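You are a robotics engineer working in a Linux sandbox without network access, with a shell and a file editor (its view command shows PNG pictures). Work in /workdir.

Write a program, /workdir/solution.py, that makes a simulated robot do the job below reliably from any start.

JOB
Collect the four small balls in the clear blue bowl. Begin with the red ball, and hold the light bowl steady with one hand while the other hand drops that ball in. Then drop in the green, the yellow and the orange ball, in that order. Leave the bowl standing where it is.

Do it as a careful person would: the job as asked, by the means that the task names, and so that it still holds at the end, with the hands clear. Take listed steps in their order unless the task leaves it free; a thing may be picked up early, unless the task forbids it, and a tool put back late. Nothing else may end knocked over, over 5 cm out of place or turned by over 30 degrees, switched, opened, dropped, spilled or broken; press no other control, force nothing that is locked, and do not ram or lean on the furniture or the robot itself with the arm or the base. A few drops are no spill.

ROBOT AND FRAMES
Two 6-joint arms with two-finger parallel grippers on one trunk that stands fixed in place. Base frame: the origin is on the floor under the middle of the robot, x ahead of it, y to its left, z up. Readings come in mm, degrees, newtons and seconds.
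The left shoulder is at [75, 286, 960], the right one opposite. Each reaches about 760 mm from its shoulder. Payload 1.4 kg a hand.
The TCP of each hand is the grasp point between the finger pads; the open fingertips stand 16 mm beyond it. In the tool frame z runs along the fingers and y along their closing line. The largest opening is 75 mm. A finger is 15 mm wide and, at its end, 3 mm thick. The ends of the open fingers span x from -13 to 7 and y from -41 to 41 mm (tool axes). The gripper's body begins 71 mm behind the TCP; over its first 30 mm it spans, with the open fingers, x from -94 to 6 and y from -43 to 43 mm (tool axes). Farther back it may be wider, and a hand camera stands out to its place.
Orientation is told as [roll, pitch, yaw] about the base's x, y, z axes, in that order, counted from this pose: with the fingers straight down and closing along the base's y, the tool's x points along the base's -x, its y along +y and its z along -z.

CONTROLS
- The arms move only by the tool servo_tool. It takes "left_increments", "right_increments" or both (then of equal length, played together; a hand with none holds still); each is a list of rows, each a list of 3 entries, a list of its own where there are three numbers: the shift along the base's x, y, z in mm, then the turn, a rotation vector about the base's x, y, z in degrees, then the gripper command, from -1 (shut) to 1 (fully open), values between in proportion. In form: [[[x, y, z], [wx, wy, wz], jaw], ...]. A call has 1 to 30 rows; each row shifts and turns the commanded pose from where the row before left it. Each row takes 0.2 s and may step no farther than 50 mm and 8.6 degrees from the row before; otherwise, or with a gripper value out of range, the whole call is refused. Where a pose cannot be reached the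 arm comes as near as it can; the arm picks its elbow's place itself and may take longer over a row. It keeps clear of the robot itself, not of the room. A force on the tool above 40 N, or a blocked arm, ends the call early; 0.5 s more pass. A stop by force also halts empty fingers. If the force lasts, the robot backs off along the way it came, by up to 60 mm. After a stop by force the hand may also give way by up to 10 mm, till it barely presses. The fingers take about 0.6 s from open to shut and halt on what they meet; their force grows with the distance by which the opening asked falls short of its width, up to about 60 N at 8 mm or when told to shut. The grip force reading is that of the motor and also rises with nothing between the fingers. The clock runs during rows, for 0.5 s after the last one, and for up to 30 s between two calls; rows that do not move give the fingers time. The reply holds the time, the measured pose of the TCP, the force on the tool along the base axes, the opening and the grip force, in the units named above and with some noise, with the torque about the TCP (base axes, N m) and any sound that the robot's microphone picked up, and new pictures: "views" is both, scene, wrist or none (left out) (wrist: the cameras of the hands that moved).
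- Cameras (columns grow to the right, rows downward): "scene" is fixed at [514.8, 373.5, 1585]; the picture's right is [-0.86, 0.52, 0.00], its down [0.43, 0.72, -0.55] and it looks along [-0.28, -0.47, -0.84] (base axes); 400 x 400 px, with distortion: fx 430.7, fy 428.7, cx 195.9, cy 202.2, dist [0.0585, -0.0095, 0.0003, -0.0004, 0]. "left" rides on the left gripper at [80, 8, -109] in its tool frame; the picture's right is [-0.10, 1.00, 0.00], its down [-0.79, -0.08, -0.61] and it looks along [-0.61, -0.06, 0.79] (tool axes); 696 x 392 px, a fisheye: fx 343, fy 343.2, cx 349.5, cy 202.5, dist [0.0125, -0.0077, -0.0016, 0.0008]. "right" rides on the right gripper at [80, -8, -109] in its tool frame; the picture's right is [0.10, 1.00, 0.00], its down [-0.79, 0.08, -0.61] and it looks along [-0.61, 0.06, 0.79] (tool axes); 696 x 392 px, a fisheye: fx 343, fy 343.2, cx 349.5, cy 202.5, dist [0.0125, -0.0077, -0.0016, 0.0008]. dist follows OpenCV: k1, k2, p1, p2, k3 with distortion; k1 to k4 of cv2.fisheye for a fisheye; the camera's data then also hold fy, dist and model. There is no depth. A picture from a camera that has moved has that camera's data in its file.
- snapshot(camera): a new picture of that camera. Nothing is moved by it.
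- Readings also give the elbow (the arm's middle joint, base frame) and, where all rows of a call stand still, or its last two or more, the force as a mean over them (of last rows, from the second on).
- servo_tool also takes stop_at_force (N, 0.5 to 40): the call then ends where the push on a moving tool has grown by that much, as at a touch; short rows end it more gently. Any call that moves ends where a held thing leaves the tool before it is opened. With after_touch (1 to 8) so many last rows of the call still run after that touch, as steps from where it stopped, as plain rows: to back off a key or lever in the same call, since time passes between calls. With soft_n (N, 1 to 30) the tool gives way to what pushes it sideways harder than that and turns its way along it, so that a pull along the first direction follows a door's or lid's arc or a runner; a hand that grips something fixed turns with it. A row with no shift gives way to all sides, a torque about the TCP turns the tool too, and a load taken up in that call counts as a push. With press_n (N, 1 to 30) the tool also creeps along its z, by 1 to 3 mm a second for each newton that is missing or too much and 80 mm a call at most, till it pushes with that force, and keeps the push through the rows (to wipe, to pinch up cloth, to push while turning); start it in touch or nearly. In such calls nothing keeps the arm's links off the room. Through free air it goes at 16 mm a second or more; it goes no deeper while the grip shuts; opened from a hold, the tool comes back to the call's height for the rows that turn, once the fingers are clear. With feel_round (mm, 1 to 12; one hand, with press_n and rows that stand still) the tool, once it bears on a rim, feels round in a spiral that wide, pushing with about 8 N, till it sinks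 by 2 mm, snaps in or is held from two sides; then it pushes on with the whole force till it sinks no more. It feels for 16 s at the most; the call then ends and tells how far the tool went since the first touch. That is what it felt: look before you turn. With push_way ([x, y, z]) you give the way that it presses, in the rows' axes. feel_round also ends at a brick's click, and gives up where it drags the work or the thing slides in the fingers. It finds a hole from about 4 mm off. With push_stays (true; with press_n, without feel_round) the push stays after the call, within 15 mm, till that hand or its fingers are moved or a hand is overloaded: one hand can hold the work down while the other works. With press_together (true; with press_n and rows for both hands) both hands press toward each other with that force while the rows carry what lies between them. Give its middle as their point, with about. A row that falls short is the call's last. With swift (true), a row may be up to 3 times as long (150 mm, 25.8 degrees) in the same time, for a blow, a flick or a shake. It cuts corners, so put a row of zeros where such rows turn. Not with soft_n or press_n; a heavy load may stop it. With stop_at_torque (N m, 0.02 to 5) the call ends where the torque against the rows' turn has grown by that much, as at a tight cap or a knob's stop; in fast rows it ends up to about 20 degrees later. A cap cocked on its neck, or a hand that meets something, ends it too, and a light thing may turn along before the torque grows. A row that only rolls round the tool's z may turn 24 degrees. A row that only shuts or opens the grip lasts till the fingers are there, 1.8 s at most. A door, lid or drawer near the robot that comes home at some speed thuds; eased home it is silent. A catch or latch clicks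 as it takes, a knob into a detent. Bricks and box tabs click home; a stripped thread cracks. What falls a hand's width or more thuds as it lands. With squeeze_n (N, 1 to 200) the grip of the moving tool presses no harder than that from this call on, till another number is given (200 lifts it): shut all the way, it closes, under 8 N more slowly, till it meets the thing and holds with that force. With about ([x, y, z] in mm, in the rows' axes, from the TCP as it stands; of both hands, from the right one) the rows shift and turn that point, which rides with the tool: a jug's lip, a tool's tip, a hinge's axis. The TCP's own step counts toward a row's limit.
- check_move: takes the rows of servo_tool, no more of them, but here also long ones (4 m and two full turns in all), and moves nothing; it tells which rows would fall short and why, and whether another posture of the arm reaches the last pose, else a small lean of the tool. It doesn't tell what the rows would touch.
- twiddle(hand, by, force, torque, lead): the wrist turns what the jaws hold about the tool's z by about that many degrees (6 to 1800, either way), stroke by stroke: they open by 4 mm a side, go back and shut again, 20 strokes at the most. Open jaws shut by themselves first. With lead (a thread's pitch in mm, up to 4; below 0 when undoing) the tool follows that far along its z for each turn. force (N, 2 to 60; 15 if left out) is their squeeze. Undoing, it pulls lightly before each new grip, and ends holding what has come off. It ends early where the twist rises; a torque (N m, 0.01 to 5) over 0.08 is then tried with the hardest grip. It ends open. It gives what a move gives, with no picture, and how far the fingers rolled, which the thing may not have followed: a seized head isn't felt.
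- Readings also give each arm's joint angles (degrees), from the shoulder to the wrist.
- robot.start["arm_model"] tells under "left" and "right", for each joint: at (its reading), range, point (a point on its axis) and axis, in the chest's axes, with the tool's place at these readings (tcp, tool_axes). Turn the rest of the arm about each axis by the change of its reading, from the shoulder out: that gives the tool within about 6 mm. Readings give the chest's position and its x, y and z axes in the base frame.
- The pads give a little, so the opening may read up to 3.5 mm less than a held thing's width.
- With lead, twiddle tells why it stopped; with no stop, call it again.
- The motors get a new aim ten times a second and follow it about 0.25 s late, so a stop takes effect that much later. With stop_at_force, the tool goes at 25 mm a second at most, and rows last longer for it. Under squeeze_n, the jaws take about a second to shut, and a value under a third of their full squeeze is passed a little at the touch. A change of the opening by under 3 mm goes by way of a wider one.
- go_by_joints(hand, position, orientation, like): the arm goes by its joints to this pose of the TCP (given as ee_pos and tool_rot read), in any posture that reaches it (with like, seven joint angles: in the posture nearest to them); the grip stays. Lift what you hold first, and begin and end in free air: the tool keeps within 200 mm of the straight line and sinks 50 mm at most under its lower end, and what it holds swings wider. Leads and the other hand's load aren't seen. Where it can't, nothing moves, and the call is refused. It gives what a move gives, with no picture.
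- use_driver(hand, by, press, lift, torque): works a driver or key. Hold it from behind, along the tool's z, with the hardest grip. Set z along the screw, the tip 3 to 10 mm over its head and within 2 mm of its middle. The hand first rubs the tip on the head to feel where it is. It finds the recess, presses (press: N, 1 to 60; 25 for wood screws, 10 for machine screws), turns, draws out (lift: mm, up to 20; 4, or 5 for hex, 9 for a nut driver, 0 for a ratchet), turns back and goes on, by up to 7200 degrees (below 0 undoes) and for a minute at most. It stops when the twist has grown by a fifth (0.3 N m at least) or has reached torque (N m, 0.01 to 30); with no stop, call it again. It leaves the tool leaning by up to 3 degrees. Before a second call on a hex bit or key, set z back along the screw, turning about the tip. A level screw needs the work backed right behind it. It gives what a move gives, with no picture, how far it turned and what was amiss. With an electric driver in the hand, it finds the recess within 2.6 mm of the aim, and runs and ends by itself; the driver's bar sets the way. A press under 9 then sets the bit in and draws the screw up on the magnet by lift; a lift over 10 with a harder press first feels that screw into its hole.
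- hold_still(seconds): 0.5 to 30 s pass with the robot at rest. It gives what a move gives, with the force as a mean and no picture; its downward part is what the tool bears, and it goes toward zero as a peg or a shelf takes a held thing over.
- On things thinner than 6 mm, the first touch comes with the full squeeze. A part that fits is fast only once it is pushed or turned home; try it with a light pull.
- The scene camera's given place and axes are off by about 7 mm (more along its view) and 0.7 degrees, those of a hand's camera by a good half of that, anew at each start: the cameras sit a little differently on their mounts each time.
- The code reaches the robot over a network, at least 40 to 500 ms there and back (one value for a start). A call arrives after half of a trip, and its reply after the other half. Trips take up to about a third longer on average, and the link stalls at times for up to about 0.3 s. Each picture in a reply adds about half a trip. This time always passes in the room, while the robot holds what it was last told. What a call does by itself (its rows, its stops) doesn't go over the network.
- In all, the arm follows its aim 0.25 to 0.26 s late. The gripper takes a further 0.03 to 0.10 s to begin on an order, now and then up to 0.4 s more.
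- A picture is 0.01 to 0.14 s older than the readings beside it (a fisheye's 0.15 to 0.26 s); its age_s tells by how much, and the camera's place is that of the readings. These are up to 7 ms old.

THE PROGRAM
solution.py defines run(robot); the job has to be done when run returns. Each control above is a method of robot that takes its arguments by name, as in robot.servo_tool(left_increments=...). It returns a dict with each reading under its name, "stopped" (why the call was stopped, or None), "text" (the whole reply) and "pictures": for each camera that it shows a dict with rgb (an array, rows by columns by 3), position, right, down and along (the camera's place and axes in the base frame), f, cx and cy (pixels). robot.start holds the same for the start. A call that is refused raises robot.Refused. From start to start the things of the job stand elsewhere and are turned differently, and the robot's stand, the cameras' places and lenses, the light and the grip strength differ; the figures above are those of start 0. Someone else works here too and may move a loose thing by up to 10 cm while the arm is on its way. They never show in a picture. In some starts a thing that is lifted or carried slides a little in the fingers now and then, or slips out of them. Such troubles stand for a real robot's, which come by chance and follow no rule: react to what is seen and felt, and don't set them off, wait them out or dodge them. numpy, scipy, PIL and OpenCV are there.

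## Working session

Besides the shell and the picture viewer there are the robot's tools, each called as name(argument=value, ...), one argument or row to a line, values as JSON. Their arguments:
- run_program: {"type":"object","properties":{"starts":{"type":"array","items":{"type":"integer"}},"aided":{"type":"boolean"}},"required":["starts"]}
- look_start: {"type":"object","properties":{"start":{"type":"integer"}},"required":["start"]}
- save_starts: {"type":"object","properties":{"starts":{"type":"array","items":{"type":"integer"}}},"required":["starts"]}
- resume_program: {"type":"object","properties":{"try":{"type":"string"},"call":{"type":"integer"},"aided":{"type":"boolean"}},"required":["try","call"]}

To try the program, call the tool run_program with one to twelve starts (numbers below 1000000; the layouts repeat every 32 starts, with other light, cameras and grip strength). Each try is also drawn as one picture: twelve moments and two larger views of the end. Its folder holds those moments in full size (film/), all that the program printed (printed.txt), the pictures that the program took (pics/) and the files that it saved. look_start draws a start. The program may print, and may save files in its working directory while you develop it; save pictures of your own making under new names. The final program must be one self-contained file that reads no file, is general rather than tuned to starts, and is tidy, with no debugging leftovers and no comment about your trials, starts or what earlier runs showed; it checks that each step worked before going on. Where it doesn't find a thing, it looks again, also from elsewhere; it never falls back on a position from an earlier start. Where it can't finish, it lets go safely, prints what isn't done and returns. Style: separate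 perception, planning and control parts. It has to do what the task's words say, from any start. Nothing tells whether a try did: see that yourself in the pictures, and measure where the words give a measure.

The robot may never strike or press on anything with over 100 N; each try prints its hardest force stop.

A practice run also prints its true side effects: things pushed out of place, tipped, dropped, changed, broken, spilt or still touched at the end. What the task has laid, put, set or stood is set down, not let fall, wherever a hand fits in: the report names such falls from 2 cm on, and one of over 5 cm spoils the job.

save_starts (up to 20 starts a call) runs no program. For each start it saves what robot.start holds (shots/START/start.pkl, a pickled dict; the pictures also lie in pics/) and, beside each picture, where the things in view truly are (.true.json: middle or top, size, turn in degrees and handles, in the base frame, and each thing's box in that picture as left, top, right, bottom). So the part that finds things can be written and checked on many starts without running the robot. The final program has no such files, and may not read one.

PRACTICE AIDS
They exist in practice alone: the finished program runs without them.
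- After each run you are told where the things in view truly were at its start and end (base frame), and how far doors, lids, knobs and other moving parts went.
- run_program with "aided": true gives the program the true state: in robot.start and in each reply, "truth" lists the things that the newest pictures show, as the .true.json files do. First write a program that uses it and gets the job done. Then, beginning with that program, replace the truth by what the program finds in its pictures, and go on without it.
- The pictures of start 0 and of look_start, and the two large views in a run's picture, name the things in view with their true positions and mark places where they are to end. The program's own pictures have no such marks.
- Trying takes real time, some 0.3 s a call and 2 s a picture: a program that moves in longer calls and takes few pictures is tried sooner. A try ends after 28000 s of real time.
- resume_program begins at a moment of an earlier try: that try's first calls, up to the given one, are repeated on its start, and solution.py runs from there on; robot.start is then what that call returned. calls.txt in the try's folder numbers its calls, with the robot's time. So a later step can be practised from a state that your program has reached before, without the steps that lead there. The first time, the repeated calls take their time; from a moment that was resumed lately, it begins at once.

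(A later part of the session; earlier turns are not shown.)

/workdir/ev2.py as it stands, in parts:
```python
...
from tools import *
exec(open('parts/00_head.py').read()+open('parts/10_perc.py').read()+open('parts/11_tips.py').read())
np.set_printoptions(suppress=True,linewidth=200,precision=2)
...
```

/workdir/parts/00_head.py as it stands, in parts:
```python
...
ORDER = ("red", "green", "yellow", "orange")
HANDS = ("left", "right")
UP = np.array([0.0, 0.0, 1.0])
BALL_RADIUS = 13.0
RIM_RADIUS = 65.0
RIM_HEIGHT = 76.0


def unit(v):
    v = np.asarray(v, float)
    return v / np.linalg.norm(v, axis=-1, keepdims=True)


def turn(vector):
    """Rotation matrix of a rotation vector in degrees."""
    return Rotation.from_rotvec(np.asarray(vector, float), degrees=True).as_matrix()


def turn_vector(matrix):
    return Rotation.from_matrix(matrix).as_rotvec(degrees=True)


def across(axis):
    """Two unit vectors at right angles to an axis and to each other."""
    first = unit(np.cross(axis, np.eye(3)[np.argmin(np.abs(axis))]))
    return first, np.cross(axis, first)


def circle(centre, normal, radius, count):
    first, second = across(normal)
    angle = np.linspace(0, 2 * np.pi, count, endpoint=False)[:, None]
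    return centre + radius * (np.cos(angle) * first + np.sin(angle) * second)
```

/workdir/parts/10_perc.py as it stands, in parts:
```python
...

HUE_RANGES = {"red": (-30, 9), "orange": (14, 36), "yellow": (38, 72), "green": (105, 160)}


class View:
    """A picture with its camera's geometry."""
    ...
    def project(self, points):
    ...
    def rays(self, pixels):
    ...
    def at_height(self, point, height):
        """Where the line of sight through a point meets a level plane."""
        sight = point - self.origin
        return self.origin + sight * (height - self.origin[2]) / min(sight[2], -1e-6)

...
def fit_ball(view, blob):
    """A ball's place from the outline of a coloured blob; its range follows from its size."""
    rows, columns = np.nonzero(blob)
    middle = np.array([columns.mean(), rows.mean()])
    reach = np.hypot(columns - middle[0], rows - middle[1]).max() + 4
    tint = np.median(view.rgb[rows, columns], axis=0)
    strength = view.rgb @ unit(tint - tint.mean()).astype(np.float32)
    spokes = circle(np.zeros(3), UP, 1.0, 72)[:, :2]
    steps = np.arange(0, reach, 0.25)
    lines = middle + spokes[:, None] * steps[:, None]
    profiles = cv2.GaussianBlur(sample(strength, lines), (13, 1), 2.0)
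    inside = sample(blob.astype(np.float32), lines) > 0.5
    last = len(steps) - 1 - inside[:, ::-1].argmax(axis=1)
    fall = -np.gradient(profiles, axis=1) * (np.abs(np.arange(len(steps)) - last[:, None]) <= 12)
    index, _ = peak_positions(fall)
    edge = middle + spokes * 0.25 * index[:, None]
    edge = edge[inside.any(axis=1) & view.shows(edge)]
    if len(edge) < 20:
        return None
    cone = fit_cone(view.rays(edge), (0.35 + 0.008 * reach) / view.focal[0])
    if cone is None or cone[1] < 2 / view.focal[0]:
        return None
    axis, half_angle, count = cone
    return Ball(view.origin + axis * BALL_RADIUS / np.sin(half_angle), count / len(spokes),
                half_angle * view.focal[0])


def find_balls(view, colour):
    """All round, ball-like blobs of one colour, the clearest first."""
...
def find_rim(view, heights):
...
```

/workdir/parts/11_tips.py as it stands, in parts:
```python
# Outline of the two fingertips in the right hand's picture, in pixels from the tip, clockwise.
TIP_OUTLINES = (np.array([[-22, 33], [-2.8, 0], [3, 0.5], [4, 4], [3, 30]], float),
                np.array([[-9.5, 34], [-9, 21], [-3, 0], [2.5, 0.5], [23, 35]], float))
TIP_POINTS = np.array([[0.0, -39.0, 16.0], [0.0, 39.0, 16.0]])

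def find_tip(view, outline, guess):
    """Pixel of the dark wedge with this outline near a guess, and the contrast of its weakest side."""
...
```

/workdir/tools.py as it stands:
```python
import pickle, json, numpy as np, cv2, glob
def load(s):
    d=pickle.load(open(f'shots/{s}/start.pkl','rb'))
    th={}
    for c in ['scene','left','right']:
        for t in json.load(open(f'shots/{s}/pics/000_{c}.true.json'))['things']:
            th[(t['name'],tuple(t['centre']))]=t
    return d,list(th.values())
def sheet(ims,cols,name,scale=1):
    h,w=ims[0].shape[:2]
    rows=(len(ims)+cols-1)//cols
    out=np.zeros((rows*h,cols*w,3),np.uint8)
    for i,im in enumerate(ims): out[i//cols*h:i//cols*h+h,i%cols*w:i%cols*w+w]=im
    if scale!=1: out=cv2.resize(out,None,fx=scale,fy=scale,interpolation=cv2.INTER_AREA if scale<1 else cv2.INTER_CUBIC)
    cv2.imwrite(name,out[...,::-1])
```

View /workdir/view/a.png

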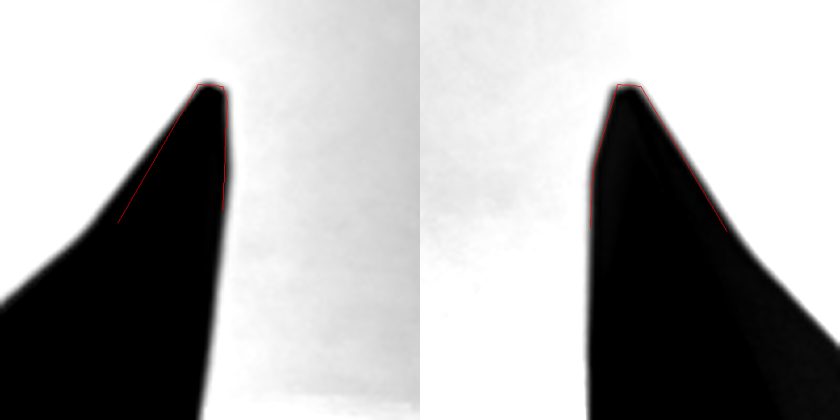

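```bash
cd /workdir; python3 - <<'E'
s=open('parts/11_tips.py').read()
s=s.replace("np.array([[-22, 33], [-2.8, 0], [3, 0.5], [4, 4], [3, 30]], float)","np.array([[-28.3, 33], [-2.3, 0], [3, 0.6], [4.6, 12], [4.1, 30]])")
s=s.replace("np.array([[-9.5, 34], [-9, 21], [-3, 0], [2.5, 0.5], [23, 35]], float)","np.array([[-9.6, 35], [-9.2, 20.5], [-3.7, 0.7], [1.8, 0.3], [25, 35]])")
s=s.replace("[[0.0, -39.0, 16.0], [0.0, 39.0, 16.0]]","[[6.6, -39.1, 15.8], [6.6, 39.1, 15.8]]")
s+='''def mount_error(view, hand, position, rotation):
    """How far the hand's camera sits from its given place (tool axes), seen from the open fingertips."""
    outlines = TIP_OUTLINES if hand == "right" else [o * [-1, 1] for o in TIP_OUTLINES[::-1]]
    tips = position + TIP_POINTS @ rotation.T
    pixels, contrasts = zip(*(find_tip(view, o, g) for o, g in zip(outlines, view.project(tips))))
    first, second = view.rays(np.array(pixels))
    gap = tips[1] - tips[0]
    ranges = np.linalg.lstsq(np.column_stack([-first, second]), gap, rcond=None)[0]
    skew = np.linalg.norm(second * ranges[1] - first * ranges[0] - gap)
    seen = view.origin + (first * ranges[0] + second * ranges[1]) / 2
    error = (tips.mean(axis=0) - seen) @ rotation
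    return error if min(contrasts) > 0.2 and skew < 2 and np.linalg.norm(error) < 16 else None


'''
open('parts/11_tips.py','w').write(s)
E
python3 ev2.py | head -12
cat > ev3.py <<'E'
import os,time,sys
from tools import *
exec(open('parts/00_head.py').read()+open('parts/10_perc.py').read()+open('parts/11_tips.py').read())
np.set_printoptions(suppress=True,linewidth=200,precision=2)
D=np.diag([-1.,1,-1])
L=pickle.load(open('runs/003_start0/log.pkl','rb'))
th=L[0][1]['truth']; balls=[np.array(t['centre']) for t in th if t['name']=='ball']; bowl=np.array([400,-98,816.])
err={}
for tag,r in L[:-1]:
  for h in HANDS:
    if h not in r['pictures']: continue
    R=Rotation.from_euler('xyz',r[h+'_tool_rot'],degrees=True).as_matrix()@D; p=np.array(r[h+'_ee_pos'])
    if r[h+'_opening']>73:
        e=mount_error(View(r['pictures'][h]),h,p,R)
        if e is not None: err[h]=e
    v=View(r['pictures'][h],R@err[h]); obs=[]
    for col,b in zip(ORDER,balls):
        f=[x for x in find_balls(v,col) if np.linalg.norm(x.centre-b)<70 and x.outline>.9]
        if f: obs.append((f[0],b,col))
    rim=find_rim(v,np.arange(780,860,12))
    print(h,p,r[h+'_tool_rot'],'mount',e,len(obs))
    if len(obs)+(rim is not None)<4: continue
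    def f(x):
        M=turn(x[:3]); o=p+x[3:]+M@(v.origin-p)
        out=[(M@unit(a.centre-v.origin)-unit(b-o))*343 for a,b,c in obs]
        if rim: out.append((M@unit(rim.centre-v.origin)-unit(bowl-o))*343*.7)
        return np.concatenate(out)
    s=least_squares(f,np.zeros(6)); x=s.x; M=turn(x[:3]); o=p+x[3:]+M@(v.origin-p)
    print('    rot err',x[:3],'tcp err',x[3:],'res',np.abs(s.fun).max().round(2),'px bias',[(c[0],round(float(a.pixels),1),round(float(343*np.arcsin(13/np.linalg.norm(b-o))-a.pixels),2)) for a,b,c in obs])
    if rim: print('    rim range ratio',np.linalg.norm(rim.centre-v.origin)/np.linalg.norm(bowl-o),'normal',np.degrees(M@rim.normal)[:2],rim.outline)
r=[r for t,r in L if r['pictures']][2]; h='right'
R=Rotation.from_euler('xyz',r[h+'_tool_rot'],degrees=True).as_matrix()@D; p=np.array(r[h+'_ee_pos']); v=View(r['pictures'][h],R@err[h])
c=(v.origin-p)@R
def onplane(uv,y):
    w=v.rays(np.array(uv,float))@R; return (c+w*(y-c[1])/w[1]).round(1)
g=v.rgb.max(2)
for row in (164,168,175,182,190,205,230,260,300,340):
    seg=g[row,410:440]; k=np.argmin(np.diff(seg)); print(row,onplane([410+k+.5,row],37.5),end=' ')
E
python3 ev3.py
```

```text
7 right [ 9.75  0.21 21.06] [ 5.07 77.57  2.73] [np.float32(0.91489464), np.float32(0.039907698)]
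39 right [10.81 -2.04 14.98] [ 6.93 77.18  3.89] [np.float32(0.92637223), np.float32(0.039937433)]
133 left [ 9.57 -1.04 12.22] [ 0.14 78.    0.08] [np.float32(0.15029864), np.float32(0.70099217)]
199 right [ 9.74 -2.   11.16] [ 8.73 76.66  5.15] [np.float32(0.9088567), np.float32(0.061695278)]
left 39 
 [   6.23   -0.35   14.82   -0.14   78.     -0.08    0.75    0.73   80.04    7.93 -109.25   75.01] 
 [2.91 2.39 3.59 0.32 0.   0.19 0.08 0.1  0.42 0.4  0.21 0.17]
right 37 
 [   6.6    -0.91   15.01    0.21   78.      0.13    0.79    0.69   80.09   -7.8  -110.07   75.01] 
 [3.16 2.87 3.58 0.35 0.01 0.21 0.08 0.08 0.41 0.4  0.29 0.16]
0 0.5 [-2.8  2.4]; 0 1.5 [-3.7  3.7]; 0 2.5 [-4.5  4. ]; 0 4.5 [-6.2  4.1]; 0 10.5 [-10.8   4.4]; 0 15.5 [-14.8   4.6]; 0 20.5 [-18.7   4.8]; 0 25.5 [-22.7   4.4]; 0 30.5 [-26.6   3.8]; 0 35.5 [-30.9   3.1]; 1 0.5 [-2.4  1.6]; 1 1.5 [-4.1  2.7]; 1 2.5 [-4.6  3.5]; 1 4.5 [-5.1  4.8]; 1 10.5 [-6.8  8.9]; 1 15.5 [-8.1 12.3]; 1 20.5 [-9.2 15.6]; 1 25.5 [-9.5 18.9]; 1 30.5 [-9.6 22.2]; 1 35.5 [-9.7 25.5]; left [ 264.5   72.3 1008.7] [0.0, -0.5, -0.1] mount [-3.91 -2.17  1.22] 3
    rot err [ 1.38  2.02 -2.94] tcp err [13.52  4.87  3.56] res 0.38 px bias [('r', 7.5, 0.28), ('g', 9.8, 0.34), ('o', 10.4, 0.22)]
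    rim range ratio 1.0396628138918087 normal [-0.22  3.61] 0.5083333333333333
right [ 276.6 -185.4 1032.9] [0.4, 0.0, 0.1] mount [-6.19  4.67  3.94] 3
    rot err [-1.32  1.01  3.48] tcp err [3.3  0.39 3.2 ] res 0.07 px bias [('g', 8.2, 0.38), ('y', 8.7, 0.28), ('o', 7.8, 0.22)]
    rim range ratio 0.994337327642185 normal [-0.88  1.11] 0.8583333333333333
left [331.2 201.  954.2] [0.3, -0.8, 0.0] mount [-3.8  -2.04  0.86] 2
right [ 377.  -219.7  951.5] [0.1, 0.0, -0.2] mount [-6.4   4.45  3.81] 4
    rot err [-0.92  0.82  3.64] tcp err [-0.03  0.8   1.61] res 0.1 px bias [('r', 12.9, 0.14), ('g', 9.8, 0.28), ('y', 11.8, 0.13), ('o', 8.6, 0.23)]
    rim range ratio 0.9863481934919593 normal [ 0.35 -0.57] 0.85
right [ 378.9 -218.9  946.3] [0.0, 0.6, -0.1] mount [-6.4   4.45  3.81] 4
    rot err [-0.91  0.83  3.63] tcp err [0.49 0.59 1.31] res 0.1 px bias [('r', 13.1, 0.17), ('g', 9.9, 0.25), ('y', 12.0, 0.13), ('o', 8.7, 0.23)]
    rim range ratio 0.9877890703050162 normal [ 0.44 -0.75] 0.9
right [ 379.2 -219.2  946.4] [0.0, 0.6, -0.2] mount [-6.4   4.45  3.81] 4
    rot err [-0.91  0.82  3.67] tcp err [0.11 0.79 1.24] res 0.1 px bias [('r', 13.1, 0.15), ('g', 9.9, 0.24), ('y', 12.1, 0.08), ('o', 8.7, 0.22)]
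    rim range ratio 0.9862052653063118 normal [ 0.4  -0.63] 0.9916666666666667
right [ 379.3 -219.1  946.5] [0.0, 0.6, -0.2] mount [-6.4   4.45  3.81] 4
    rot err [-0.91  0.86  3.66] tcp err [0.16 0.65 1.28] res 0.09 px bias [('r', 13.1, 0.17), ('g', 9.9, 0.24), ('y', 12.1, 0.1), ('o', 8.7, 0.22)]
    rim range ratio 0.9868671311346137 normal [ 0.48 -0.74] 0.9916666666666667
right [ 379.3 -219.1  946.6] [0.0, 0.5, -0.2] mount [-6.4   4.45  3.81] 3
    rot err [-0.92  0.76  3.65] tcp err [-0.18  0.59  1.23] res 0.09 px bias [('r', 13.1, 0.14), ('g', 9.9, 0.25), ('o', 8.7, 0.2)]
    rim range ratio 0.9861532075756824 normal [ 0.37 -0.67] 0.975
right [ 417.7 -218.8  902.4] [0.1, 0.0, -0.2] mount [-6.06  4.53  3.68] 4
    rot err [-0.91  0.84  3.64] tcp err [0.09 0.54 1.13] res 0.11 px bias [('r', 15.7, 0.11), ('g', 10.9, 0.25), ('y', 14.4, 0.09), ('o', 9.2, 0.29)]
    rim range ratio 0.9879084661576139 normal [ 0.13 -0.71] 0.9916666666666667
right [ 422.1 -218.4  865.1] [0.2, -0.7, -0.2] mount [-5.59  4.48  3.9 ] 2
right [ 420.5 -218.9  862.1] [-0.4, 19.3, -0.2] mount [-5.95  4.76  3.51] 2
right [ 419.6 -149.1  895.9] [0.7, 0.6, 44.4] mount [-5.97  4.67  3.13] 1
left [391.4 138.8 994. ] [-1.6, 0.2, -5.6] mount [-3.68 -2.25  0.87] 4
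    rot err [ 1.41  0.26 -2.67] tcp err [2.75 2.37 1.98] res 0.15 px bias [('r', 7.4, 0.29), ('g', 11.5, 0.2), ('y', 7.9, 0.29), ('o', 12.5, -0.04)]
    rim range ratio 0.9882656645095077 normal [-0.13  0.53] 0.9583333333333334
left [391.7 136.6 990. ] [-36.6, -23.3, 8.8] mount [-3.53 -2.01  1.  ] 0
right [399.8 -99.7 916. ] [0.6, 0.5, 89.2] mount [-6.12  3.87  3.7 ] 2
right [399.9 -99.5 916.2] [0.5, 0.4, 89.7] mount [-6.12  3.87  3.7 ] 1
164 [ 2.7 37.5 18.5] 168 [-8.7 37.5 33.2] 175 [-6.9 37.5 24.3] 182 [-6.1 37.5 17.4] 190 [-8.4 37.5 14.5] 205 [-13.6  37.5  10.4] 230 [-20.2  37.5   1.3] 260 [-28.5  37.5  -8.6] 300 [-37.3  37.5 -23.3] 340 [-47.5  37.5 -36.7] 
```

```bash
cd /workdir; cat > ev4.py <<'E'
import os,time,sys
from tools import *
exec(open('parts/00_head.py').read()+open('parts/10_perc.py').read()+open('parts/11_tips.py').read())
ims=[]
x0,x1,y1,z0,z1=map(float,sys.argv[1:6])
for s in (6,3,12,9,10,7):
    d,th=load(s); v=View(d['pictures']['scene']); im=cv2.resize(d['pictures']['scene']['rgb'],None,fx=1.3,fy=1.3)
    # remove the camera's error with the known things
    balls=[np.array(t['centre']) for t in th if t['name']=='ball']; obs=[find_balls(v,c)[0].centre for c in ORDER]
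    def f(x): return np.concatenate([(turn(x[:3])@unit(a-v.origin)-unit(b-v.origin-x[3:]))*430*3 for a,b in zip(obs,balls)]+[x[:3]/.5,x[3:]/5])
    x=least_squares(f,np.zeros(6)).x; v.axes=v.axes@turn(x[:3]).T; v.origin=v.origin+x[3:]
    def line(a,b): cv2.polylines(im,[(v.project(np.linspace(a,b,20))*1.3).astype(np.int32)],False,(0,255,0),1)
    for z in (z0,z1):
        line([x1,-y1,z],[x1,y1,z])
        for y in (-y1,y1): line([x0,y,z],[x1,y,z])
    line([x0,-y1,z1],[x0,y1,z1])
    ims.append(im)
sheet(ims,3,'view/a.png')
E
python3 ev4.py -70 130 400 840 890
```

```text
(no output)
```

View /workdir/view/a.png

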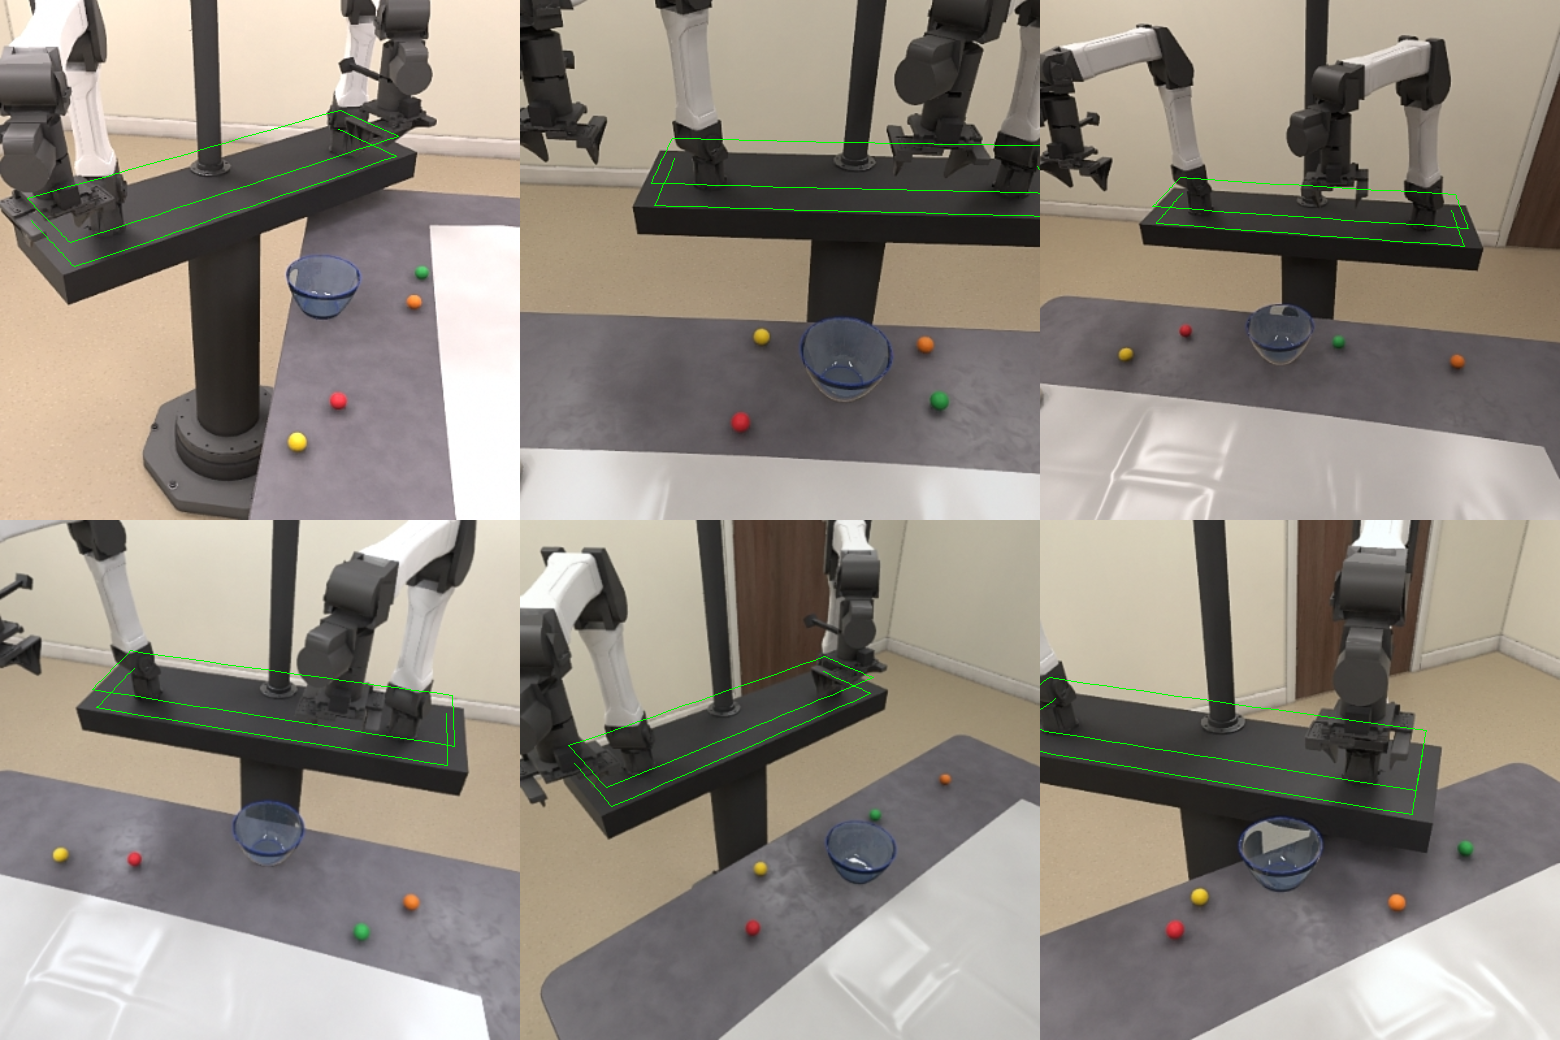

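```bash
cd /workdir; cat > ev5.py <<'E'
import os,time,sys
from tools import *
exec(open('parts/00_head.py').read()+open('parts/10_perc.py').read()+open('parts/11_tips.py').read())
def fixed(s,c='scene'):
    d,th=load(s); v=View(d['pictures'][c])
    balls=[np.array(t['centre']) for t in th if t['name']=='ball']; obs=[find_balls(v,c)[0].centre for c in ORDER]
    def f(x): return np.concatenate([(turn(x[:3])@unit(a-v.origin)-unit(b-v.origin-x[3:]))*430*3 for a,b in zip(obs,balls)]+[x[:3]/.5,x[3:]/5])
    x=least_squares(f,np.zeros(6)).x; v.axes=v.axes@turn(x[:3]).T; v.origin=v.origin+x[3:]; return v,th
V={s:fixed(s)[0] for s in (6,3,12,9,10,7)}
for name,o in dict(rft={6:(66,275),3:(115,207),12:(102,226),9:(78,189),10:(87,295)},rfb={6:(70,303),3:(117,233),12:(104,243),9:(82,209),10:(91,318)},lft={6:(416,153),12:(442,250),9:(467,251),10:(366,169),7:(392,303)},rbt={3:(138,150),12:(130,188),9:(122,148)}).items():
    r=least_squares(lambda P:np.concatenate([V[s].project(P)*1.3-np.array(u) for s,u in o.items()]),[100,0,850.]); print(name,r.x.round(),np.abs(r.fun).max())
ims=[]
for s,c in ((16,'right'),(12,'right'),(3,'right'),(17,'right'),(6,'right'),(8,'right')):
    d,th=load(s); v=View(d['pictures'][c]); rim=find_rim(v,np.arange(770,860,12)); m=v.project(rim.centre-rim.normal*30).astype(int); k=7
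    im=cv2.resize(cv2.getRectSubPix(d['pictures'][c]['rgb'],(81,81),(float(m[0]),float(m[1]))),None,fx=k,fy=k,interpolation=cv2.INTER_CUBIC)
    for dz,r in ((0,66),(20,58),(40,49),(60,40),(76,32)):
        for p in (v.project(circle(rim.centre-rim.normal*dz,rim.normal,r*65/66,60))-m+40.5)*k: cv2.circle(im,tuple(p.astype(int)),1,(255,255,0),-1)
    ims.append(im)
sheet(ims,3,'view/a.png',.8)
E
python3 ev5.py
```

```text
rft [ 163. -426.  853.] 1.9031195505022964
rfb [ 166. -430.  797.] 1.5768630566661557
lft [158. 433. 852.] 1.4860422124216655
rbt [ -64. -433.  855.] 5.362860961783383
```

View /workdir/view/a.png

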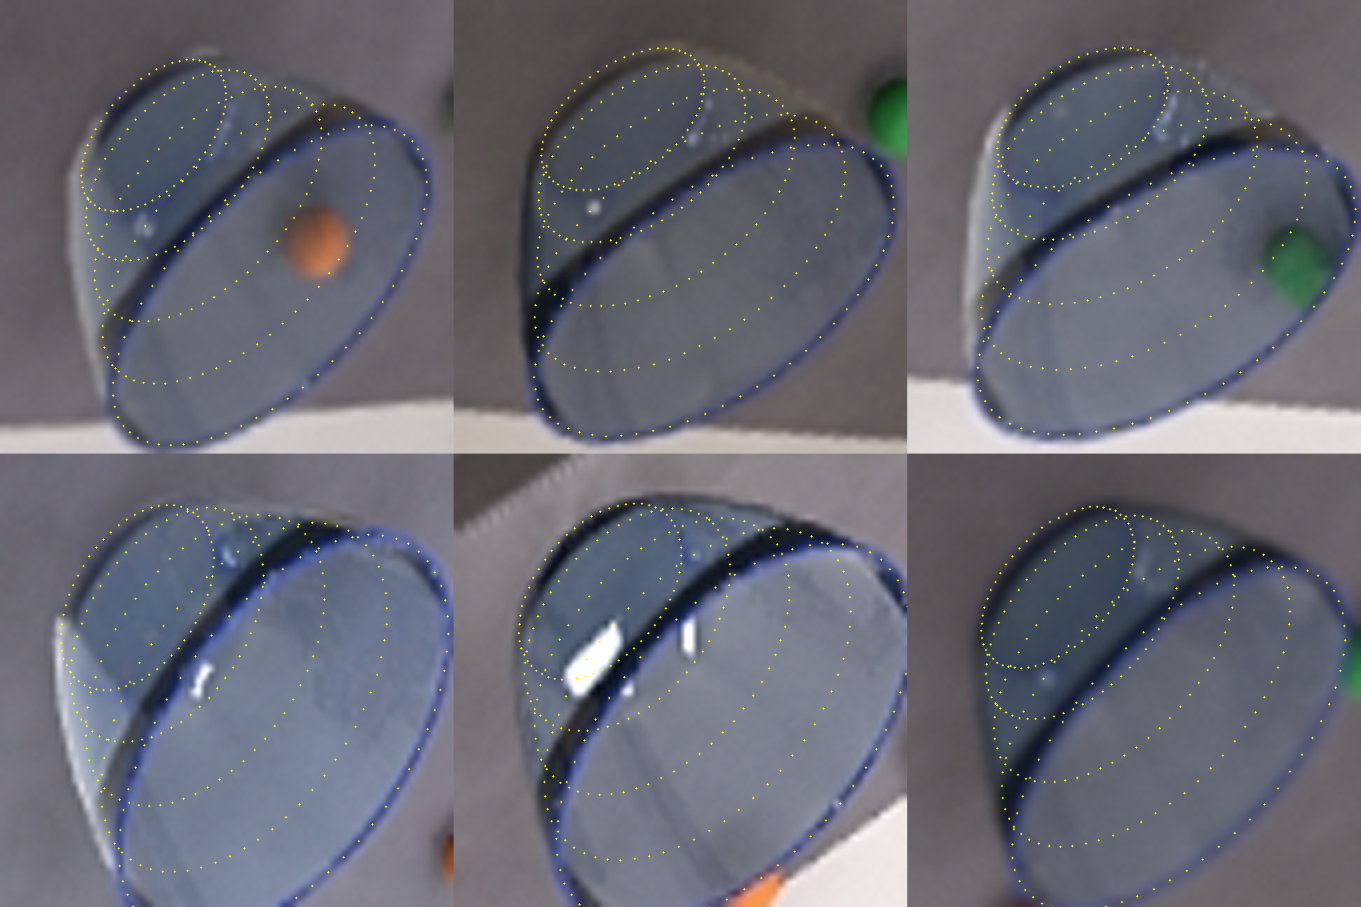

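```bash
cd /workdir; python3 - <<'E'
s=open('parts/00_head.py').read()
s=s.replace("""RIM_RADIUS = 65.0
RIM_HEIGHT = 76.0
""","""RIM_RADIUS = 65.8
RIM_HEIGHT = 76.0
BOWL_FLOOR = 7.0
BOWL_WALL = np.array([[32.0, 0.0], [44.0, 16.0], [53.5, 36.0], [61.0, 56.0], [66.0, 76.0]])  # radius, height
""")
s=s.replace('''def across(axis):''','''def level_distance(a, b):
    return np.linalg.norm((a - b)[..., :2], axis=-1)


def across(axis):''')
open('parts/00_head.py','w').write(s)
s=open('parts/10_perc.py').read()
s=s.replace("""    axis, half_angle, count = cone
""","""    axis, half_angle, count = cone
    half_angle += EDGE_LOSS / view.focal[0]
""")
s=s.replace('''(105, 160)}
''','''(105, 160)}
EDGE_LOSS = 0.2     # pixels by which a ball's shaded edge lies inside its true outline
''')
open('parts/10_perc.py','w').write(s)
E
cat > parts/12_world.py <<'E'
@dataclass
class Sighting:
    place: np.ndarray
    spread: float       # how far off it may be
    found: object = None


class World:
    """Where the table top, the bowl's rim and the balls were last seen."""

    def __init__(self):
        self.known = {}
        self._table_heights = []
        self._scene_errors = []

    @property
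    def table(self):
        heights, spreads = np.array(self._table_heights).T
        return np.average(heights, weights=spreads ** -3)

    @property
    def bowl(self):
        """The middle of the bowl's foot."""
        return np.append(self.known["bowl"].place[:2], self.table)

    def ball(self, colour):
        return np.append(self.known[colour].place[:2], self.table + BALL_RADIUS)

    def in_bowl(self, colour):
        return level_distance(self.ball(colour), self.bowl) < 36

    def update(self, scene, hand_views):
        """Take in a scene view (or None) and (view, TCP) pairs; return what the hands' cameras show."""
        far = self._from_scene(scene) if scene else {}
        near = {}
        for view, tcp in hand_views:
            for name, seen in self._from_hand(view, tcp).items():
                if name not in near or seen.spread < near[name].spread:
                    near[name] = seen
        for name in far.keys() & near.keys():
            error = (near[name].place - far[name].place) * [1, 1, 0]
            if near[name].spread < 12 and np.linalg.norm(error) < 50:
                self._scene_errors.append(error)
        for name, seen in far.items():
            if self._scene_errors:
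                seen = Sighting(seen.place + np.median(self._scene_errors, axis=0), 10.0)
            self._note(name, seen)
        for name, seen in near.items():
            self._note(name, seen)
        return near

    def _note(self, name, seen):
        old = self.known.get(name)
        if (old is None or seen.spread <= max(old.spread, 13)
                or level_distance(seen.place, old.place) > 1.5 * (seen.spread + old.spread)):
            self.known[name] = seen

    def _rim_heights(self):
        if self._table_heights:
            return self.table + RIM_HEIGHT + np.arange(-24, 25, 12)
        return np.arange(600, 1000, 15)

    def _lying_ball(self, view, colour, slack):
        """The clearest ball of this colour that lies about at the table's height, near the robot."""
        for ball in find_balls(view, colour):
            sight = np.linalg.norm(ball.centre - view.origin)
            level = abs(ball.centre[2] - self.table - BALL_RADIUS) < 22 + slack * sight
            if level and ball.centre[0] < 800 and abs(ball.centre[1]) < 850 and (ball.outline > 0.6 or sight < 260):
                return ball
        return None

    def _from_scene(self, view):
        seen = {}
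        rim = find_rim(view, self._rim_heights())
        if rim is not None:
            self._table_heights.append((rim.centre[2] - RIM_HEIGHT, 14.0))
            seen["bowl"] = Sighting(view.at_height(rim.centre, self.table + RIM_HEIGHT), 20.0)
        for colour in ORDER if self._table_heights else ():
            ball = self._lying_ball(view, colour, 0.12)
            if ball is not None:
                seen[colour] = Sighting(view.at_height(ball.centre, self.table + BALL_RADIUS), 20.0)
        return seen

    def _from_hand(self, view, tcp):
        found = {"bowl": find_rim(view, self._rim_heights())}
        for colour in ORDER if self._table_heights else ():
            found[colour] = self._lying_ball(view, colour, 0.08)
        seen = {}
        for name, thing in found.items():
            if thing is None:
                continue
            spread = (2 + 0.07 * np.linalg.norm(thing.centre - tcp)) / min(thing.outline + 0.3, 1)
            seen[name] = Sighting(thing.centre, spread, thing)
            if name == "bowl":
                self._table_heights.append((thing.centre[2] - RIM_HEIGHT, spread))
        return seen


E
cat > parts/20_plan.py <<'E'
# ======================================================================================
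# Planning
# ======================================================================================

FINGERS_DOWN = np.diag([-1.0, 1.0, -1.0])
BEAM = np.array([[-65.0, -432.0, 795.0], [163.0, 432.0, 855.0]])    # the robot's cross beam
FULL_OPENING = 75.0
PICK_OPENING = 52.0
DROP_OPENING = 36.0
HOLD_OPENING = 30.0
TIP_CLEARANCE = 3.0         # between fingertips and table when gripping a ball
WALL_SLOPE = 16.0           # degrees, of the bowl's wall just under the rim
RIM_IN_TOOL = np.array([-6.0, 0.0, -5.0])   # where the rim crosses the pads of the holding hand
TRAVEL_HEIGHT = RIM_HEIGHT + 45.0           # of the TCP over the table


@dataclass
class Pose:
    position: np.ndarray
    rotation: np.ndarray

    def shifted(self, shift):
        return Pose(self.position + shift, self.rotation)


@dataclass
class Plan:
    pose: Pose
    point: np.ndarray       # the point of the tool that goes to the target, in tool axes
    approach: np.ndarray    # from the pose to where the hand hovers before it
    cost: float
    clearance: float

    @property
    def hover(self):
        return self.pose.shifted(self.approach)


def hand_spheres(opening):
    """Spheres (x, y, z, radius in tool axes) that fill the fingers, the gripper and its camera."""
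    spheres = []
    for z in (14, 6, -4, -15, -27, -40, -56):
        radius = min(1.5 + 0.15 * (16 - z), 11.0)
        back = max(-19 + 0.72 * z, -60)
        for x in np.linspace(back + radius, 9 - radius, 2 if z > 0 else 4):
            spheres += [(x, side * (opening / 2 + radius), z, radius) for side in (-1, 1)]
    spheres += [(x, y, -86, 19) for x in (-78, -44, -10) for y in (-28, 0, 28)]
    spheres += [(-44, 0, -120, 33), (-44, 0, -160, 35), (80, 0, -109, 22), (50, 0, -115, 12), (20, 0, -120, 12)]
    return np.array(spheres, float)


class Arm:
    """Kinematics and bulk of one arm; all methods take a batch of postures or poses."""

    def __init__(self, model, chest_position, chest_axes):
        chest = np.array(chest_axes, float).T
        self.reference = np.array(model["at"], float)
        self.limits = np.array(model["range"], float)
        self.points = np.array(model["point"]) @ chest.T + chest_position
        self.axes = np.array(model["axis"]) @ chest.T
        self.tcp = chest @ model["tcp"] + chest_position
        self.tool = chest @ np.array(model["tool_axes"]).T
        self.moving = self.limits[:, 1] > self.limits[:, 0]
        self.foot = self.points[0]

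    def forward(self, joints):
        """TCP, tool rotation, and each joint's point and axis."""
        rotation = np.tile(np.eye(3), (len(joints), 1, 1))
        shift = np.zeros((len(joints), 3))
        points, axes = [], []
        for point, axis, angle in zip(self.points, self.axes, (joints - self.reference).T):
            points.append(rotation @ point + shift)
            axes.append(rotation @ axis)
            rotation = rotation @ turn(angle[:, None] * axis)
            shift = points[-1] - rotation @ point
        return rotation @ self.tcp + shift, rotation @ self.tool, np.stack(points, 1), np.stack(axes, 1)

    def bearing(self, positions):
        return np.degrees(np.arctan2(*(positions - self.foot).T[1::-1]))

    def inverse(self, positions, rotations):
        """Joint angles, and how many degrees they keep from their limits (below 0: out of reach)."""
        joints = np.tile([0.0, 35.0, 0.0, 85.0, 55.0, 90.0, 0.0], (len(positions), 1))
        swing = self.bearing(positions) - self.bearing(self.points[4])
        joints[:, 0] = self.reference[0] + self.axes[0, 2] * swing
        lever = 200.0
        for _ in range(16):
            tcp, rotation, points, axes = self.forward(joints)
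            twist = np.radians(turn_vector(rotations @ rotation.transpose(0, 2, 1)))
            error = np.concatenate([(positions - tcp) / lever, twist], axis=1)
            effect = np.concatenate([np.cross(axes, tcp[:, None] - points) / lever, axes], axis=2)
            damped = effect.transpose(0, 2, 1) @ effect + 0.002 * np.eye(6)
            step = np.degrees(effect @ np.linalg.solve(damped, error[..., None]))[..., 0]
            step *= 25 / np.maximum(np.abs(step).max(axis=1, keepdims=True), 25)
            joints = np.clip(joints + step, *self.limits.T)
        room = np.minimum(joints - self.limits[:, 0], self.limits[:, 1] - joints)
        room[:, 3] -= 12    # the elbow must stay well bent
        return joints, np.where(np.linalg.norm(error, axis=1) < 0.01, room[:, self.moving].min(axis=1), -1)

    def spheres(self, joints, opening):
        tcp, rotation, points, axes = self.forward(joints)
        hand = hand_spheres(opening)
        shoulder, elbow, wrist, knuckle = (points[:, k] for k in (1, 3, 4, 5))
        links = [a + share * (b - a) for a, b in ((shoulder, elbow), (elbow, wrist))
                 for share in (0.35, 0.57, 0.78, 1.0)]
        links += [knuckle, knuckle + 22 * unit(knuckle - (tcp + rotation @ [-44.0, 0.0, -167.0]))]
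        centres = np.concatenate([tcp[:, None] + hand[:, :3] @ rotation.transpose(0, 2, 1), np.stack(links, 1)], 1)
        return centres, np.concatenate([hand[:, 3], np.full(len(links), 38.0)])


def wall_distance(points, bowl):
    """Distance of points from the bowl's wall, and whether they lie in its hollow."""
    flat = np.stack([level_distance(points, bowl), points[..., 2] - bowl[2]], -1)
    distance = np.inf
    for start, end in zip(BOWL_WALL[:-1], BOWL_WALL[1:]):
        along = np.clip((flat - start) @ (end - start) / np.sum((end - start) ** 2), 0, 1)
        distance = np.minimum(distance, np.linalg.norm(flat - start - along[..., None] * (end - start), axis=-1))
    hollow = (flat[..., 1] < RIM_HEIGHT) & (flat[..., 0] < np.interp(flat[..., 1], *BOWL_WALL.T[::-1]))
    return distance, hollow


def bowl_distance(points, bowl, from_inside=False):
    """Signed distance from the bowl, for a hand that keeps outside of it or reaches into it."""
    distance, hollow = wall_distance(points, bowl)
    wrong_side = ~hollow & (points[..., 2] < bowl[2] + RIM_HEIGHT) & (distance < 25) if from_inside else hollow
    return np.where(wrong_side, -distance, distance)


@dataclass
class Obstacles:
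    bowl: np.ndarray        # middle of its foot
    balls: list
    other_arm: tuple        # centres and radii of its spheres

    def clearance(self, centres, radii, bowl="outside"):
        """The least gap to anything, for each of a batch of sphere sets."""
        gaps = [np.linalg.norm(np.maximum(np.maximum(BEAM[0] - centres, centres - BEAM[1]), 0), axis=-1) - 5]
        gaps += [np.linalg.norm(centres - ball, axis=-1) - BALL_RADIUS for ball in self.balls]
        gaps += [np.linalg.norm(centres - centre, axis=-1) - radius - 8 for centre, radius in zip(*self.other_arm)]
        gaps.append(np.where(radii > 10, centres[..., 2] - self.bowl[2], np.inf))
        if bowl != "held":
            gaps.append(bowl_distance(centres, self.bowl, from_inside=bowl == "inside"))
        return (np.min(gaps, axis=0) - radii).min(axis=-1)


def tool_rotations(pitches, rolls):
    """Fingers-down rotations all round; a pitch above 0 lowers the camera's side of the hand."""
    angles = np.array([(yaw, pitch, roll) for yaw in range(0, 360, 15) for pitch in pitches for roll in rolls], float)
    yaw, pitch, roll = (angles[:, [k]] for k in range(3))
    return turn(yaw * UP) @ FINGERS_DOWN @ turn(pitch * [0, -1, 0]) @ turn(roll * [1, 0, 0]), angles[:, 1], angles[:, 2]


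def rank_plans(arm, obstacles, targets, rotations, points, approaches, costs, opening, bowl, failed):
    """The candidates that are in reach and clear all along their approach, the best first."""
    targets, points, approaches = (np.broadcast_to(a, (len(rotations), 3)) for a in (targets, points, approaches))
    positions = targets - np.einsum("nij,nj->ni", rotations, points)
    low, low_room = arm.inverse(positions, rotations)
    high, high_room = arm.inverse(positions + approaches, rotations)
    room = np.minimum(low_room, high_room)
    keep = np.nonzero(room > 3)[0]
    if len(keep) == 0:
        return []
    centres, radii = arm.spheres(low[keep], opening)
    clearance = np.min([obstacles.clearance(centres + share * approaches[keep, None], radii, bowl)
                        for share in (0, 0.15, 0.3, 0.5, 0.75, 1)], axis=0)
    costs = (costs[keep] + 0.12 * np.maximum(22 - clearance, 0) ** 2
             + 0.06 * np.maximum(20 - room[keep], 0) ** 2 + 0.04 * np.abs(low[keep, 6]))
    for rotation in failed:
        costs += 25 * (np.linalg.norm(turn_vector(rotations[keep] @ rotation.T), axis=1) < 25)
    plans = [Plan(Pose(positions[k], rotations[k]), points[k], approaches[k], cost, gap)
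             for k, cost, gap in zip(keep, costs, clearance) if gap > 1]
    return sorted(plans, key=lambda plan: plan.cost)


def plan_pick(arm, obstacles, ball, failed=()):
    rotations, pitch, roll = tool_rotations((-35, -22, -10, 0, 10, 20, 30, 40), (-8, 0, 8))
    corners = np.array([(x, side * (PICK_OPENING / 2 + 3), 16) for x in (-6, 7) for side in (-1, 1)])
    points = np.tile([-2.0, 0.0, 0.0], (len(rotations), 1))
    lowest = (rotations[:, 2] @ (corners - points[0]).T).min(axis=1)
    points[:, 2] = (lowest + BALL_RADIUS - TIP_CLEARANCE) / rotations[:, 2, 2]
    outward = unit((ball - obstacles.bowl) * [1, 1, 0])
    overhang = max(105 - level_distance(ball, obstacles.bowl), 0)
    approach = (TRAVEL_HEIGHT - BALL_RADIUS) * UP + overhang * outward
    sight = ball + np.linspace(0.25, 1, 8)[:, None] * (rotations @ [80.0, 0.0, -115.0])[:, None]
    hidden = bowl_distance(sight, obstacles.bowl).min(axis=1) < 10
    costs = 0.1 * np.abs(pitch - 10) + 0.5 * np.abs(roll) + 2.0 * (points[:, 2] - 6) + 15 * hidden
    return rank_plans(arm, obstacles, ball, rotations, points, approach, costs, PICK_OPENING, "outside", failed)


def release_height(balls_in_bowl):
    """How high over the table a ball's middle is let go: just over the bowl's floor or the other balls."""
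    return BOWL_FLOOR + BALL_RADIUS + (2 * BALL_RADIUS + 4 if balls_in_bowl else 10)


def plan_drop(arm, obstacles, height, point, failed=()):
    rotations, pitch, roll = tool_rotations((-5, 8, 20, 32), (-24, -12, 0, 12, 24))
    costs = 0.1 * np.abs(pitch - 15) + 0.1 * np.abs(roll)
    return rank_plans(arm, obstacles, obstacles.bowl + height * UP, rotations, point,
                      (TRAVEL_HEIGHT + 5 - height) * UP, costs, DROP_OPENING, "inside", failed)


def plan_hold(arm, obstacles, failed=()):
    """Pinches of the rim, with one finger inside the wall and one outside."""
    slope = np.radians(WALL_SLOPE)
    rotations, targets, approaches, costs = [], [], [], []
    for outward in circle(np.zeros(3), UP, 1.0, 24):
        down_wall = -np.cos(slope) * UP - np.sin(slope) * outward
        for side in (-1, 1):
            closing = side * (np.cos(slope) * outward - np.sin(slope) * UP)
            for pitch in (-10, 5, 18, 30):
                rotation = np.column_stack([np.cross(closing, down_wall), closing, down_wall])
                rotations.append(rotation @ turn([0, -pitch, 0]))
                targets.append(obstacles.bowl + RIM_HEIGHT * UP + RIM_RADIUS * outward)
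                approaches.append(-70 * down_wall)
                costs.append(0.1 * abs(pitch - 10) - 10 * outward[1] * np.sign(arm.foot[1]))
    return rank_plans(arm, obstacles, np.array(targets), np.array(rotations), RIM_IN_TOOL, np.array(approaches),
                      np.array(costs), HOLD_OPENING, "held", failed)


def spheres_at(arm, pose, opening):
    centres, radii = arm.spheres(arm.inverse(pose.position[None], pose.rotation[None])[0], opening)
    return centres[0], radii


def lookout(arm, bearing, reach, height, pitch=15):
    """A pose high over the table; the bearing counts from straight ahead towards the arm's own side."""
    swing = turn(UP * bearing * np.sign(arm.foot[1]))
    position = arm.foot * [1, 1, 0] + swing @ [reach, 0, 0] + height * UP
    return Pose(position, swing @ FINGERS_DOWN @ turn([0, -pitch, 0]))


def plan_path(arm, obstacles, joints, start, goal, opening):
    """Poses from start to goal that follow an even swing of the joints, raised if need be; or None."""
    end, room = arm.inverse(goal.position[None], goal.rotation[None])
    if room[0] < 0:
        return None
    share = np.linspace(0, 1, 25)[:, None]
    positions, rotations, _, _ = arm.forward(joints + share * (end - joints))
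    positions += (1 - share) * (start.position - positions[0]) + share * (goal.position - positions[-1])
    positions[:, 2] = np.linspace(start.position[2], goal.position[2], len(share))
    lower = min(start.position[2], goal.position[2])
    for lift in (0, 35, 70, 110):
        raised = positions.copy()
        raised[:, 2] = np.maximum(raised[:, 2], lower + lift)
        way, room = arm.inverse(raised, rotations)
        gaps = obstacles.clearance(*arm.spheres(np.vstack([joints, way, end]), opening))
        if room[2:-1].min() >= 0 and gaps.min() > min(12, gaps[0] - 2, gaps[-1] - 2):
            return [Pose(*pose) for pose in zip(raised, rotations)] + [goal]
    return None


def path_rows(start, poses, speed, jaw):
    """Rows for servo_tool that follow the poses at an even pace, easing in and out."""
    poses = [start, *poses]
    shifts = np.diff([pose.position for pose in poses], axis=0)
    turns = [turn_vector(b.rotation @ a.rotation.T) for a, b in zip(poses[:-1], poses[1:])]
    lengths = np.maximum(np.linalg.norm(shifts, axis=1) / speed, np.linalg.norm(turns, axis=1) / 7.5) + 1e-6
    marks = np.concatenate([[0], np.cumsum(lengths)])
    paces = np.ones(int(np.ceil(marks[-1])) + 1)
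    paces[[0, -1]] = 0.5
    rows, last = [], start
    for mark in np.cumsum(paces) / paces.sum() * marks[-1]:
        k = min(np.searchsorted(marks, mark) - 1, len(lengths) - 1)
        part = (mark - marks[k]) / lengths[k]
        pose = Pose(poses[k].position + part * shifts[k], turn(part * turns[k]) @ poses[k].rotation)
        rows.append([(pose.position - last.position).tolist(),
                     turn_vector(pose.rotation @ last.rotation.T).tolist(), jaw])
        last = pose
    return rows


E
cat > ev6.py <<'E'
import os,time,sys,glob
from tools import *
exec(''.join(open(f).read() for f in sorted(glob.glob('parts/[012]*.py'))))
np.set_printoptions(suppress=True,linewidth=200,precision=0)
def desc(arm,pl):
    if not pl: return 'NONE'
    p=pl[0] if isinstance(pl,list) else pl
    q,room=arm.inverse(p.pose.position[None],p.pose.rotation[None])
    e=Rotation.from_matrix(p.pose.rotation@FINGERS_DOWN).as_euler('ZYX',degrees=True)
    return f'ypr{e} c{p.cost:.0f} gap{p.clearance:.0f} room{room[0]:.0f}'
for s in map(int,sys.argv[1:]):
    d,th=load(s); t0=time.time()
    arms={h:Arm(d['arm_model'][h],d['chest position'],d['chest axes']) for h in HANDS}
    balls=[np.array(t['centre']) for t in th if t['name']=='ball']; bowl=[np.array(t['centre']) for t in th if t['name']=='bowl'][0]-[0,0,38]
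    park={h:spheres_at(arms[h],lookout(arms[h],40,280,960),75) for h in HANDS}
    print(s,bowl)
    holds=plan_hold(arms['left'],Obstacles(bowl,balls,park['right']))
    for hd in holds[:2]:
        ob=Obstacles(bowl,balls[1:],spheres_at(arms['left'],hd.pose,4))
        print('  hold',desc(arms['left'],hd),'| drop',desc(arms['right'],plan_drop(arms['right'],ob,30,np.array([-2,0,7.]))),'| pick',desc(arms['right'],plan_pick(arms['right'],ob,balls[0])))
    for k,h in ((1,'left'),(2,'right'),(3,'left')):
        ob=Obstacles(bowl,balls[k+1:],park['left' if h=='right' else 'right'])
        print('  ',ORDER[k],desc(arms[h],plan_pick(arms[h],ob,balls[k])),'| drop',desc(arms[h],plan_drop(arms[h],ob,50,np.array([-2,0,7.]))))
print(time.time()-t0)
E
python3 ev6.py 0 6 7 10 22
```

```text
0 [400. -98. 740.]
  hold ypr[-14.  -5. -16.] c-8 gap84 room38 | drop ypr[-15. -20.  12.] c28 gap8 room44 | pick ypr[0. 0. 0.] c1 gap44 room45
  hold ypr[  1.  -5. -16.] c-8 gap84 room48 | drop ypr[ -0. -20.  12.] c28 gap8 room45 | pick ypr[0. 0. 0.] c1 gap44 room45
   green ypr[-30. -10.   0.] c3 gap49 room51 | drop ypr[-45. -20.  -0.] c1 gap28 room49
   yellow ypr[ 15. -10.   0.] c3 gap46 room48 | drop ypr[ 30. -20.   0.] c1 gap28 room51
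   orange ypr[-15.   0.   0.] c1 gap64 room51 | drop ypr[-45. -20.  -0.] c1 gap28 room49
6 [378. -33. 740.]
  hold ypr[-14.  -5. -16.] c-8 gap90 room47 | drop ypr[-15. -20.  12.] c29 gap8 room49 | pick ypr[ 15. -20.   0.] c6 gap61 room44
  hold ypr[  1.  -5. -16.] c-8 gap99 room56 | drop ypr[ -0. -20.  12.] c28 gap8 room50 | pick ypr[ 15. -20.   0.] c6 gap61 room44
   green ypr[-15.   0.   0.] c1 gap47 room47 | drop ypr[-45. -20.  -0.] c1 gap28 room61
   yellow ypr[  0. -30.   0.] c9 gap53 room59 | drop ypr[ 45. -20.  -0.] c1 gap28 room57
   orange ypr[-30. -10.   0.] c3 gap59 room49 | drop ypr[-45. -20.  -0.] c1 gap28 room61
7 [231. 202. 740.]
  hold ypr[-14.  -5. -16.] c-9 gap26 room20 | drop ypr[150. -32. -12.] c45 gap4 room42 | pick ypr[ 45. -10.   0.] c5 gap29 room36
  hold ypr[ -3.  10. -16.] c-8 gap45 room25 | drop ypr[ 75. -32.  12.] c42 gap4 room67 | pick ypr[ 45. -10.   0.] c5 gap29 room36
   green ypr[90. 22. -0.] c5 gap23 room43 | drop ypr[-75.  -8.   0.] c4 gap22 room15
   yellow ypr[ 45. -10.   0.] c3 gap26 room45 | drop ypr[ 90. -20.   0.] c1 gap23 room45
   orange ypr[75.  0.  0.] c3 gap32 room21 | drop ypr[-75.  -8.   0.] c4 gap22 room15
10 [514. -68. 740.]
  hold ypr[-10. -17. -17.] c-8 gap102 room33 | drop ypr[-15.  -8.  12.] c29 gap7 room44 | pick ypr[0. 0. 0.] c2 gap64 room35
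  hold ypr[  5. -17. -17.] c-8 gap94 room50 | drop ypr[-0. -8. 12.] c29 gap7 room39 | pick ypr[0. 0. 0.] c2 gap64 room35
   green ypr[-30.   0.   0.] c2 gap20 room36 | drop ypr[-45. -32.   0.] c2 gap21 room47
   yellow ypr[15.  0.  0.] c1 gap43 room52 | drop ypr[ 30. -20.   0.] c1 gap28 room52
   orange ypr[0. 0. 0.] c1 gap64 room43 | drop ypr[-45. -32.   0.] c2 gap21 room47
22 [407.   6. 740.]
  hold ypr[-14.  -5. -16.] c-9 gap42 room44 | drop ypr[-15. -20.  12.] c29 gap8 room64 | pick ypr[-45.   0.   0.] c4 gap28 room47
  hold ypr[  1.  -5. -16.] c-8 gap44 room53 | drop ypr[ -0. -20.  12.] c28 gap8 room64 | pick ypr[-45.   0.   0.] c4 gap28 room47
   green ypr[45.  0.  0.] c4 gap24 room46 | drop ypr[-45. -20.  -0.] c1 gap28 room61
   yellow ypr[15.  0.  0.] c1 gap64 room52 | drop ypr[ 45. -20.  -0.] c1 gap28 room60
   orange ypr[0. 0. 0.] c1 gap64 room52 | drop ypr[-45. -20.  -0.] c1 gap28 room61
3.3924713134765625
```

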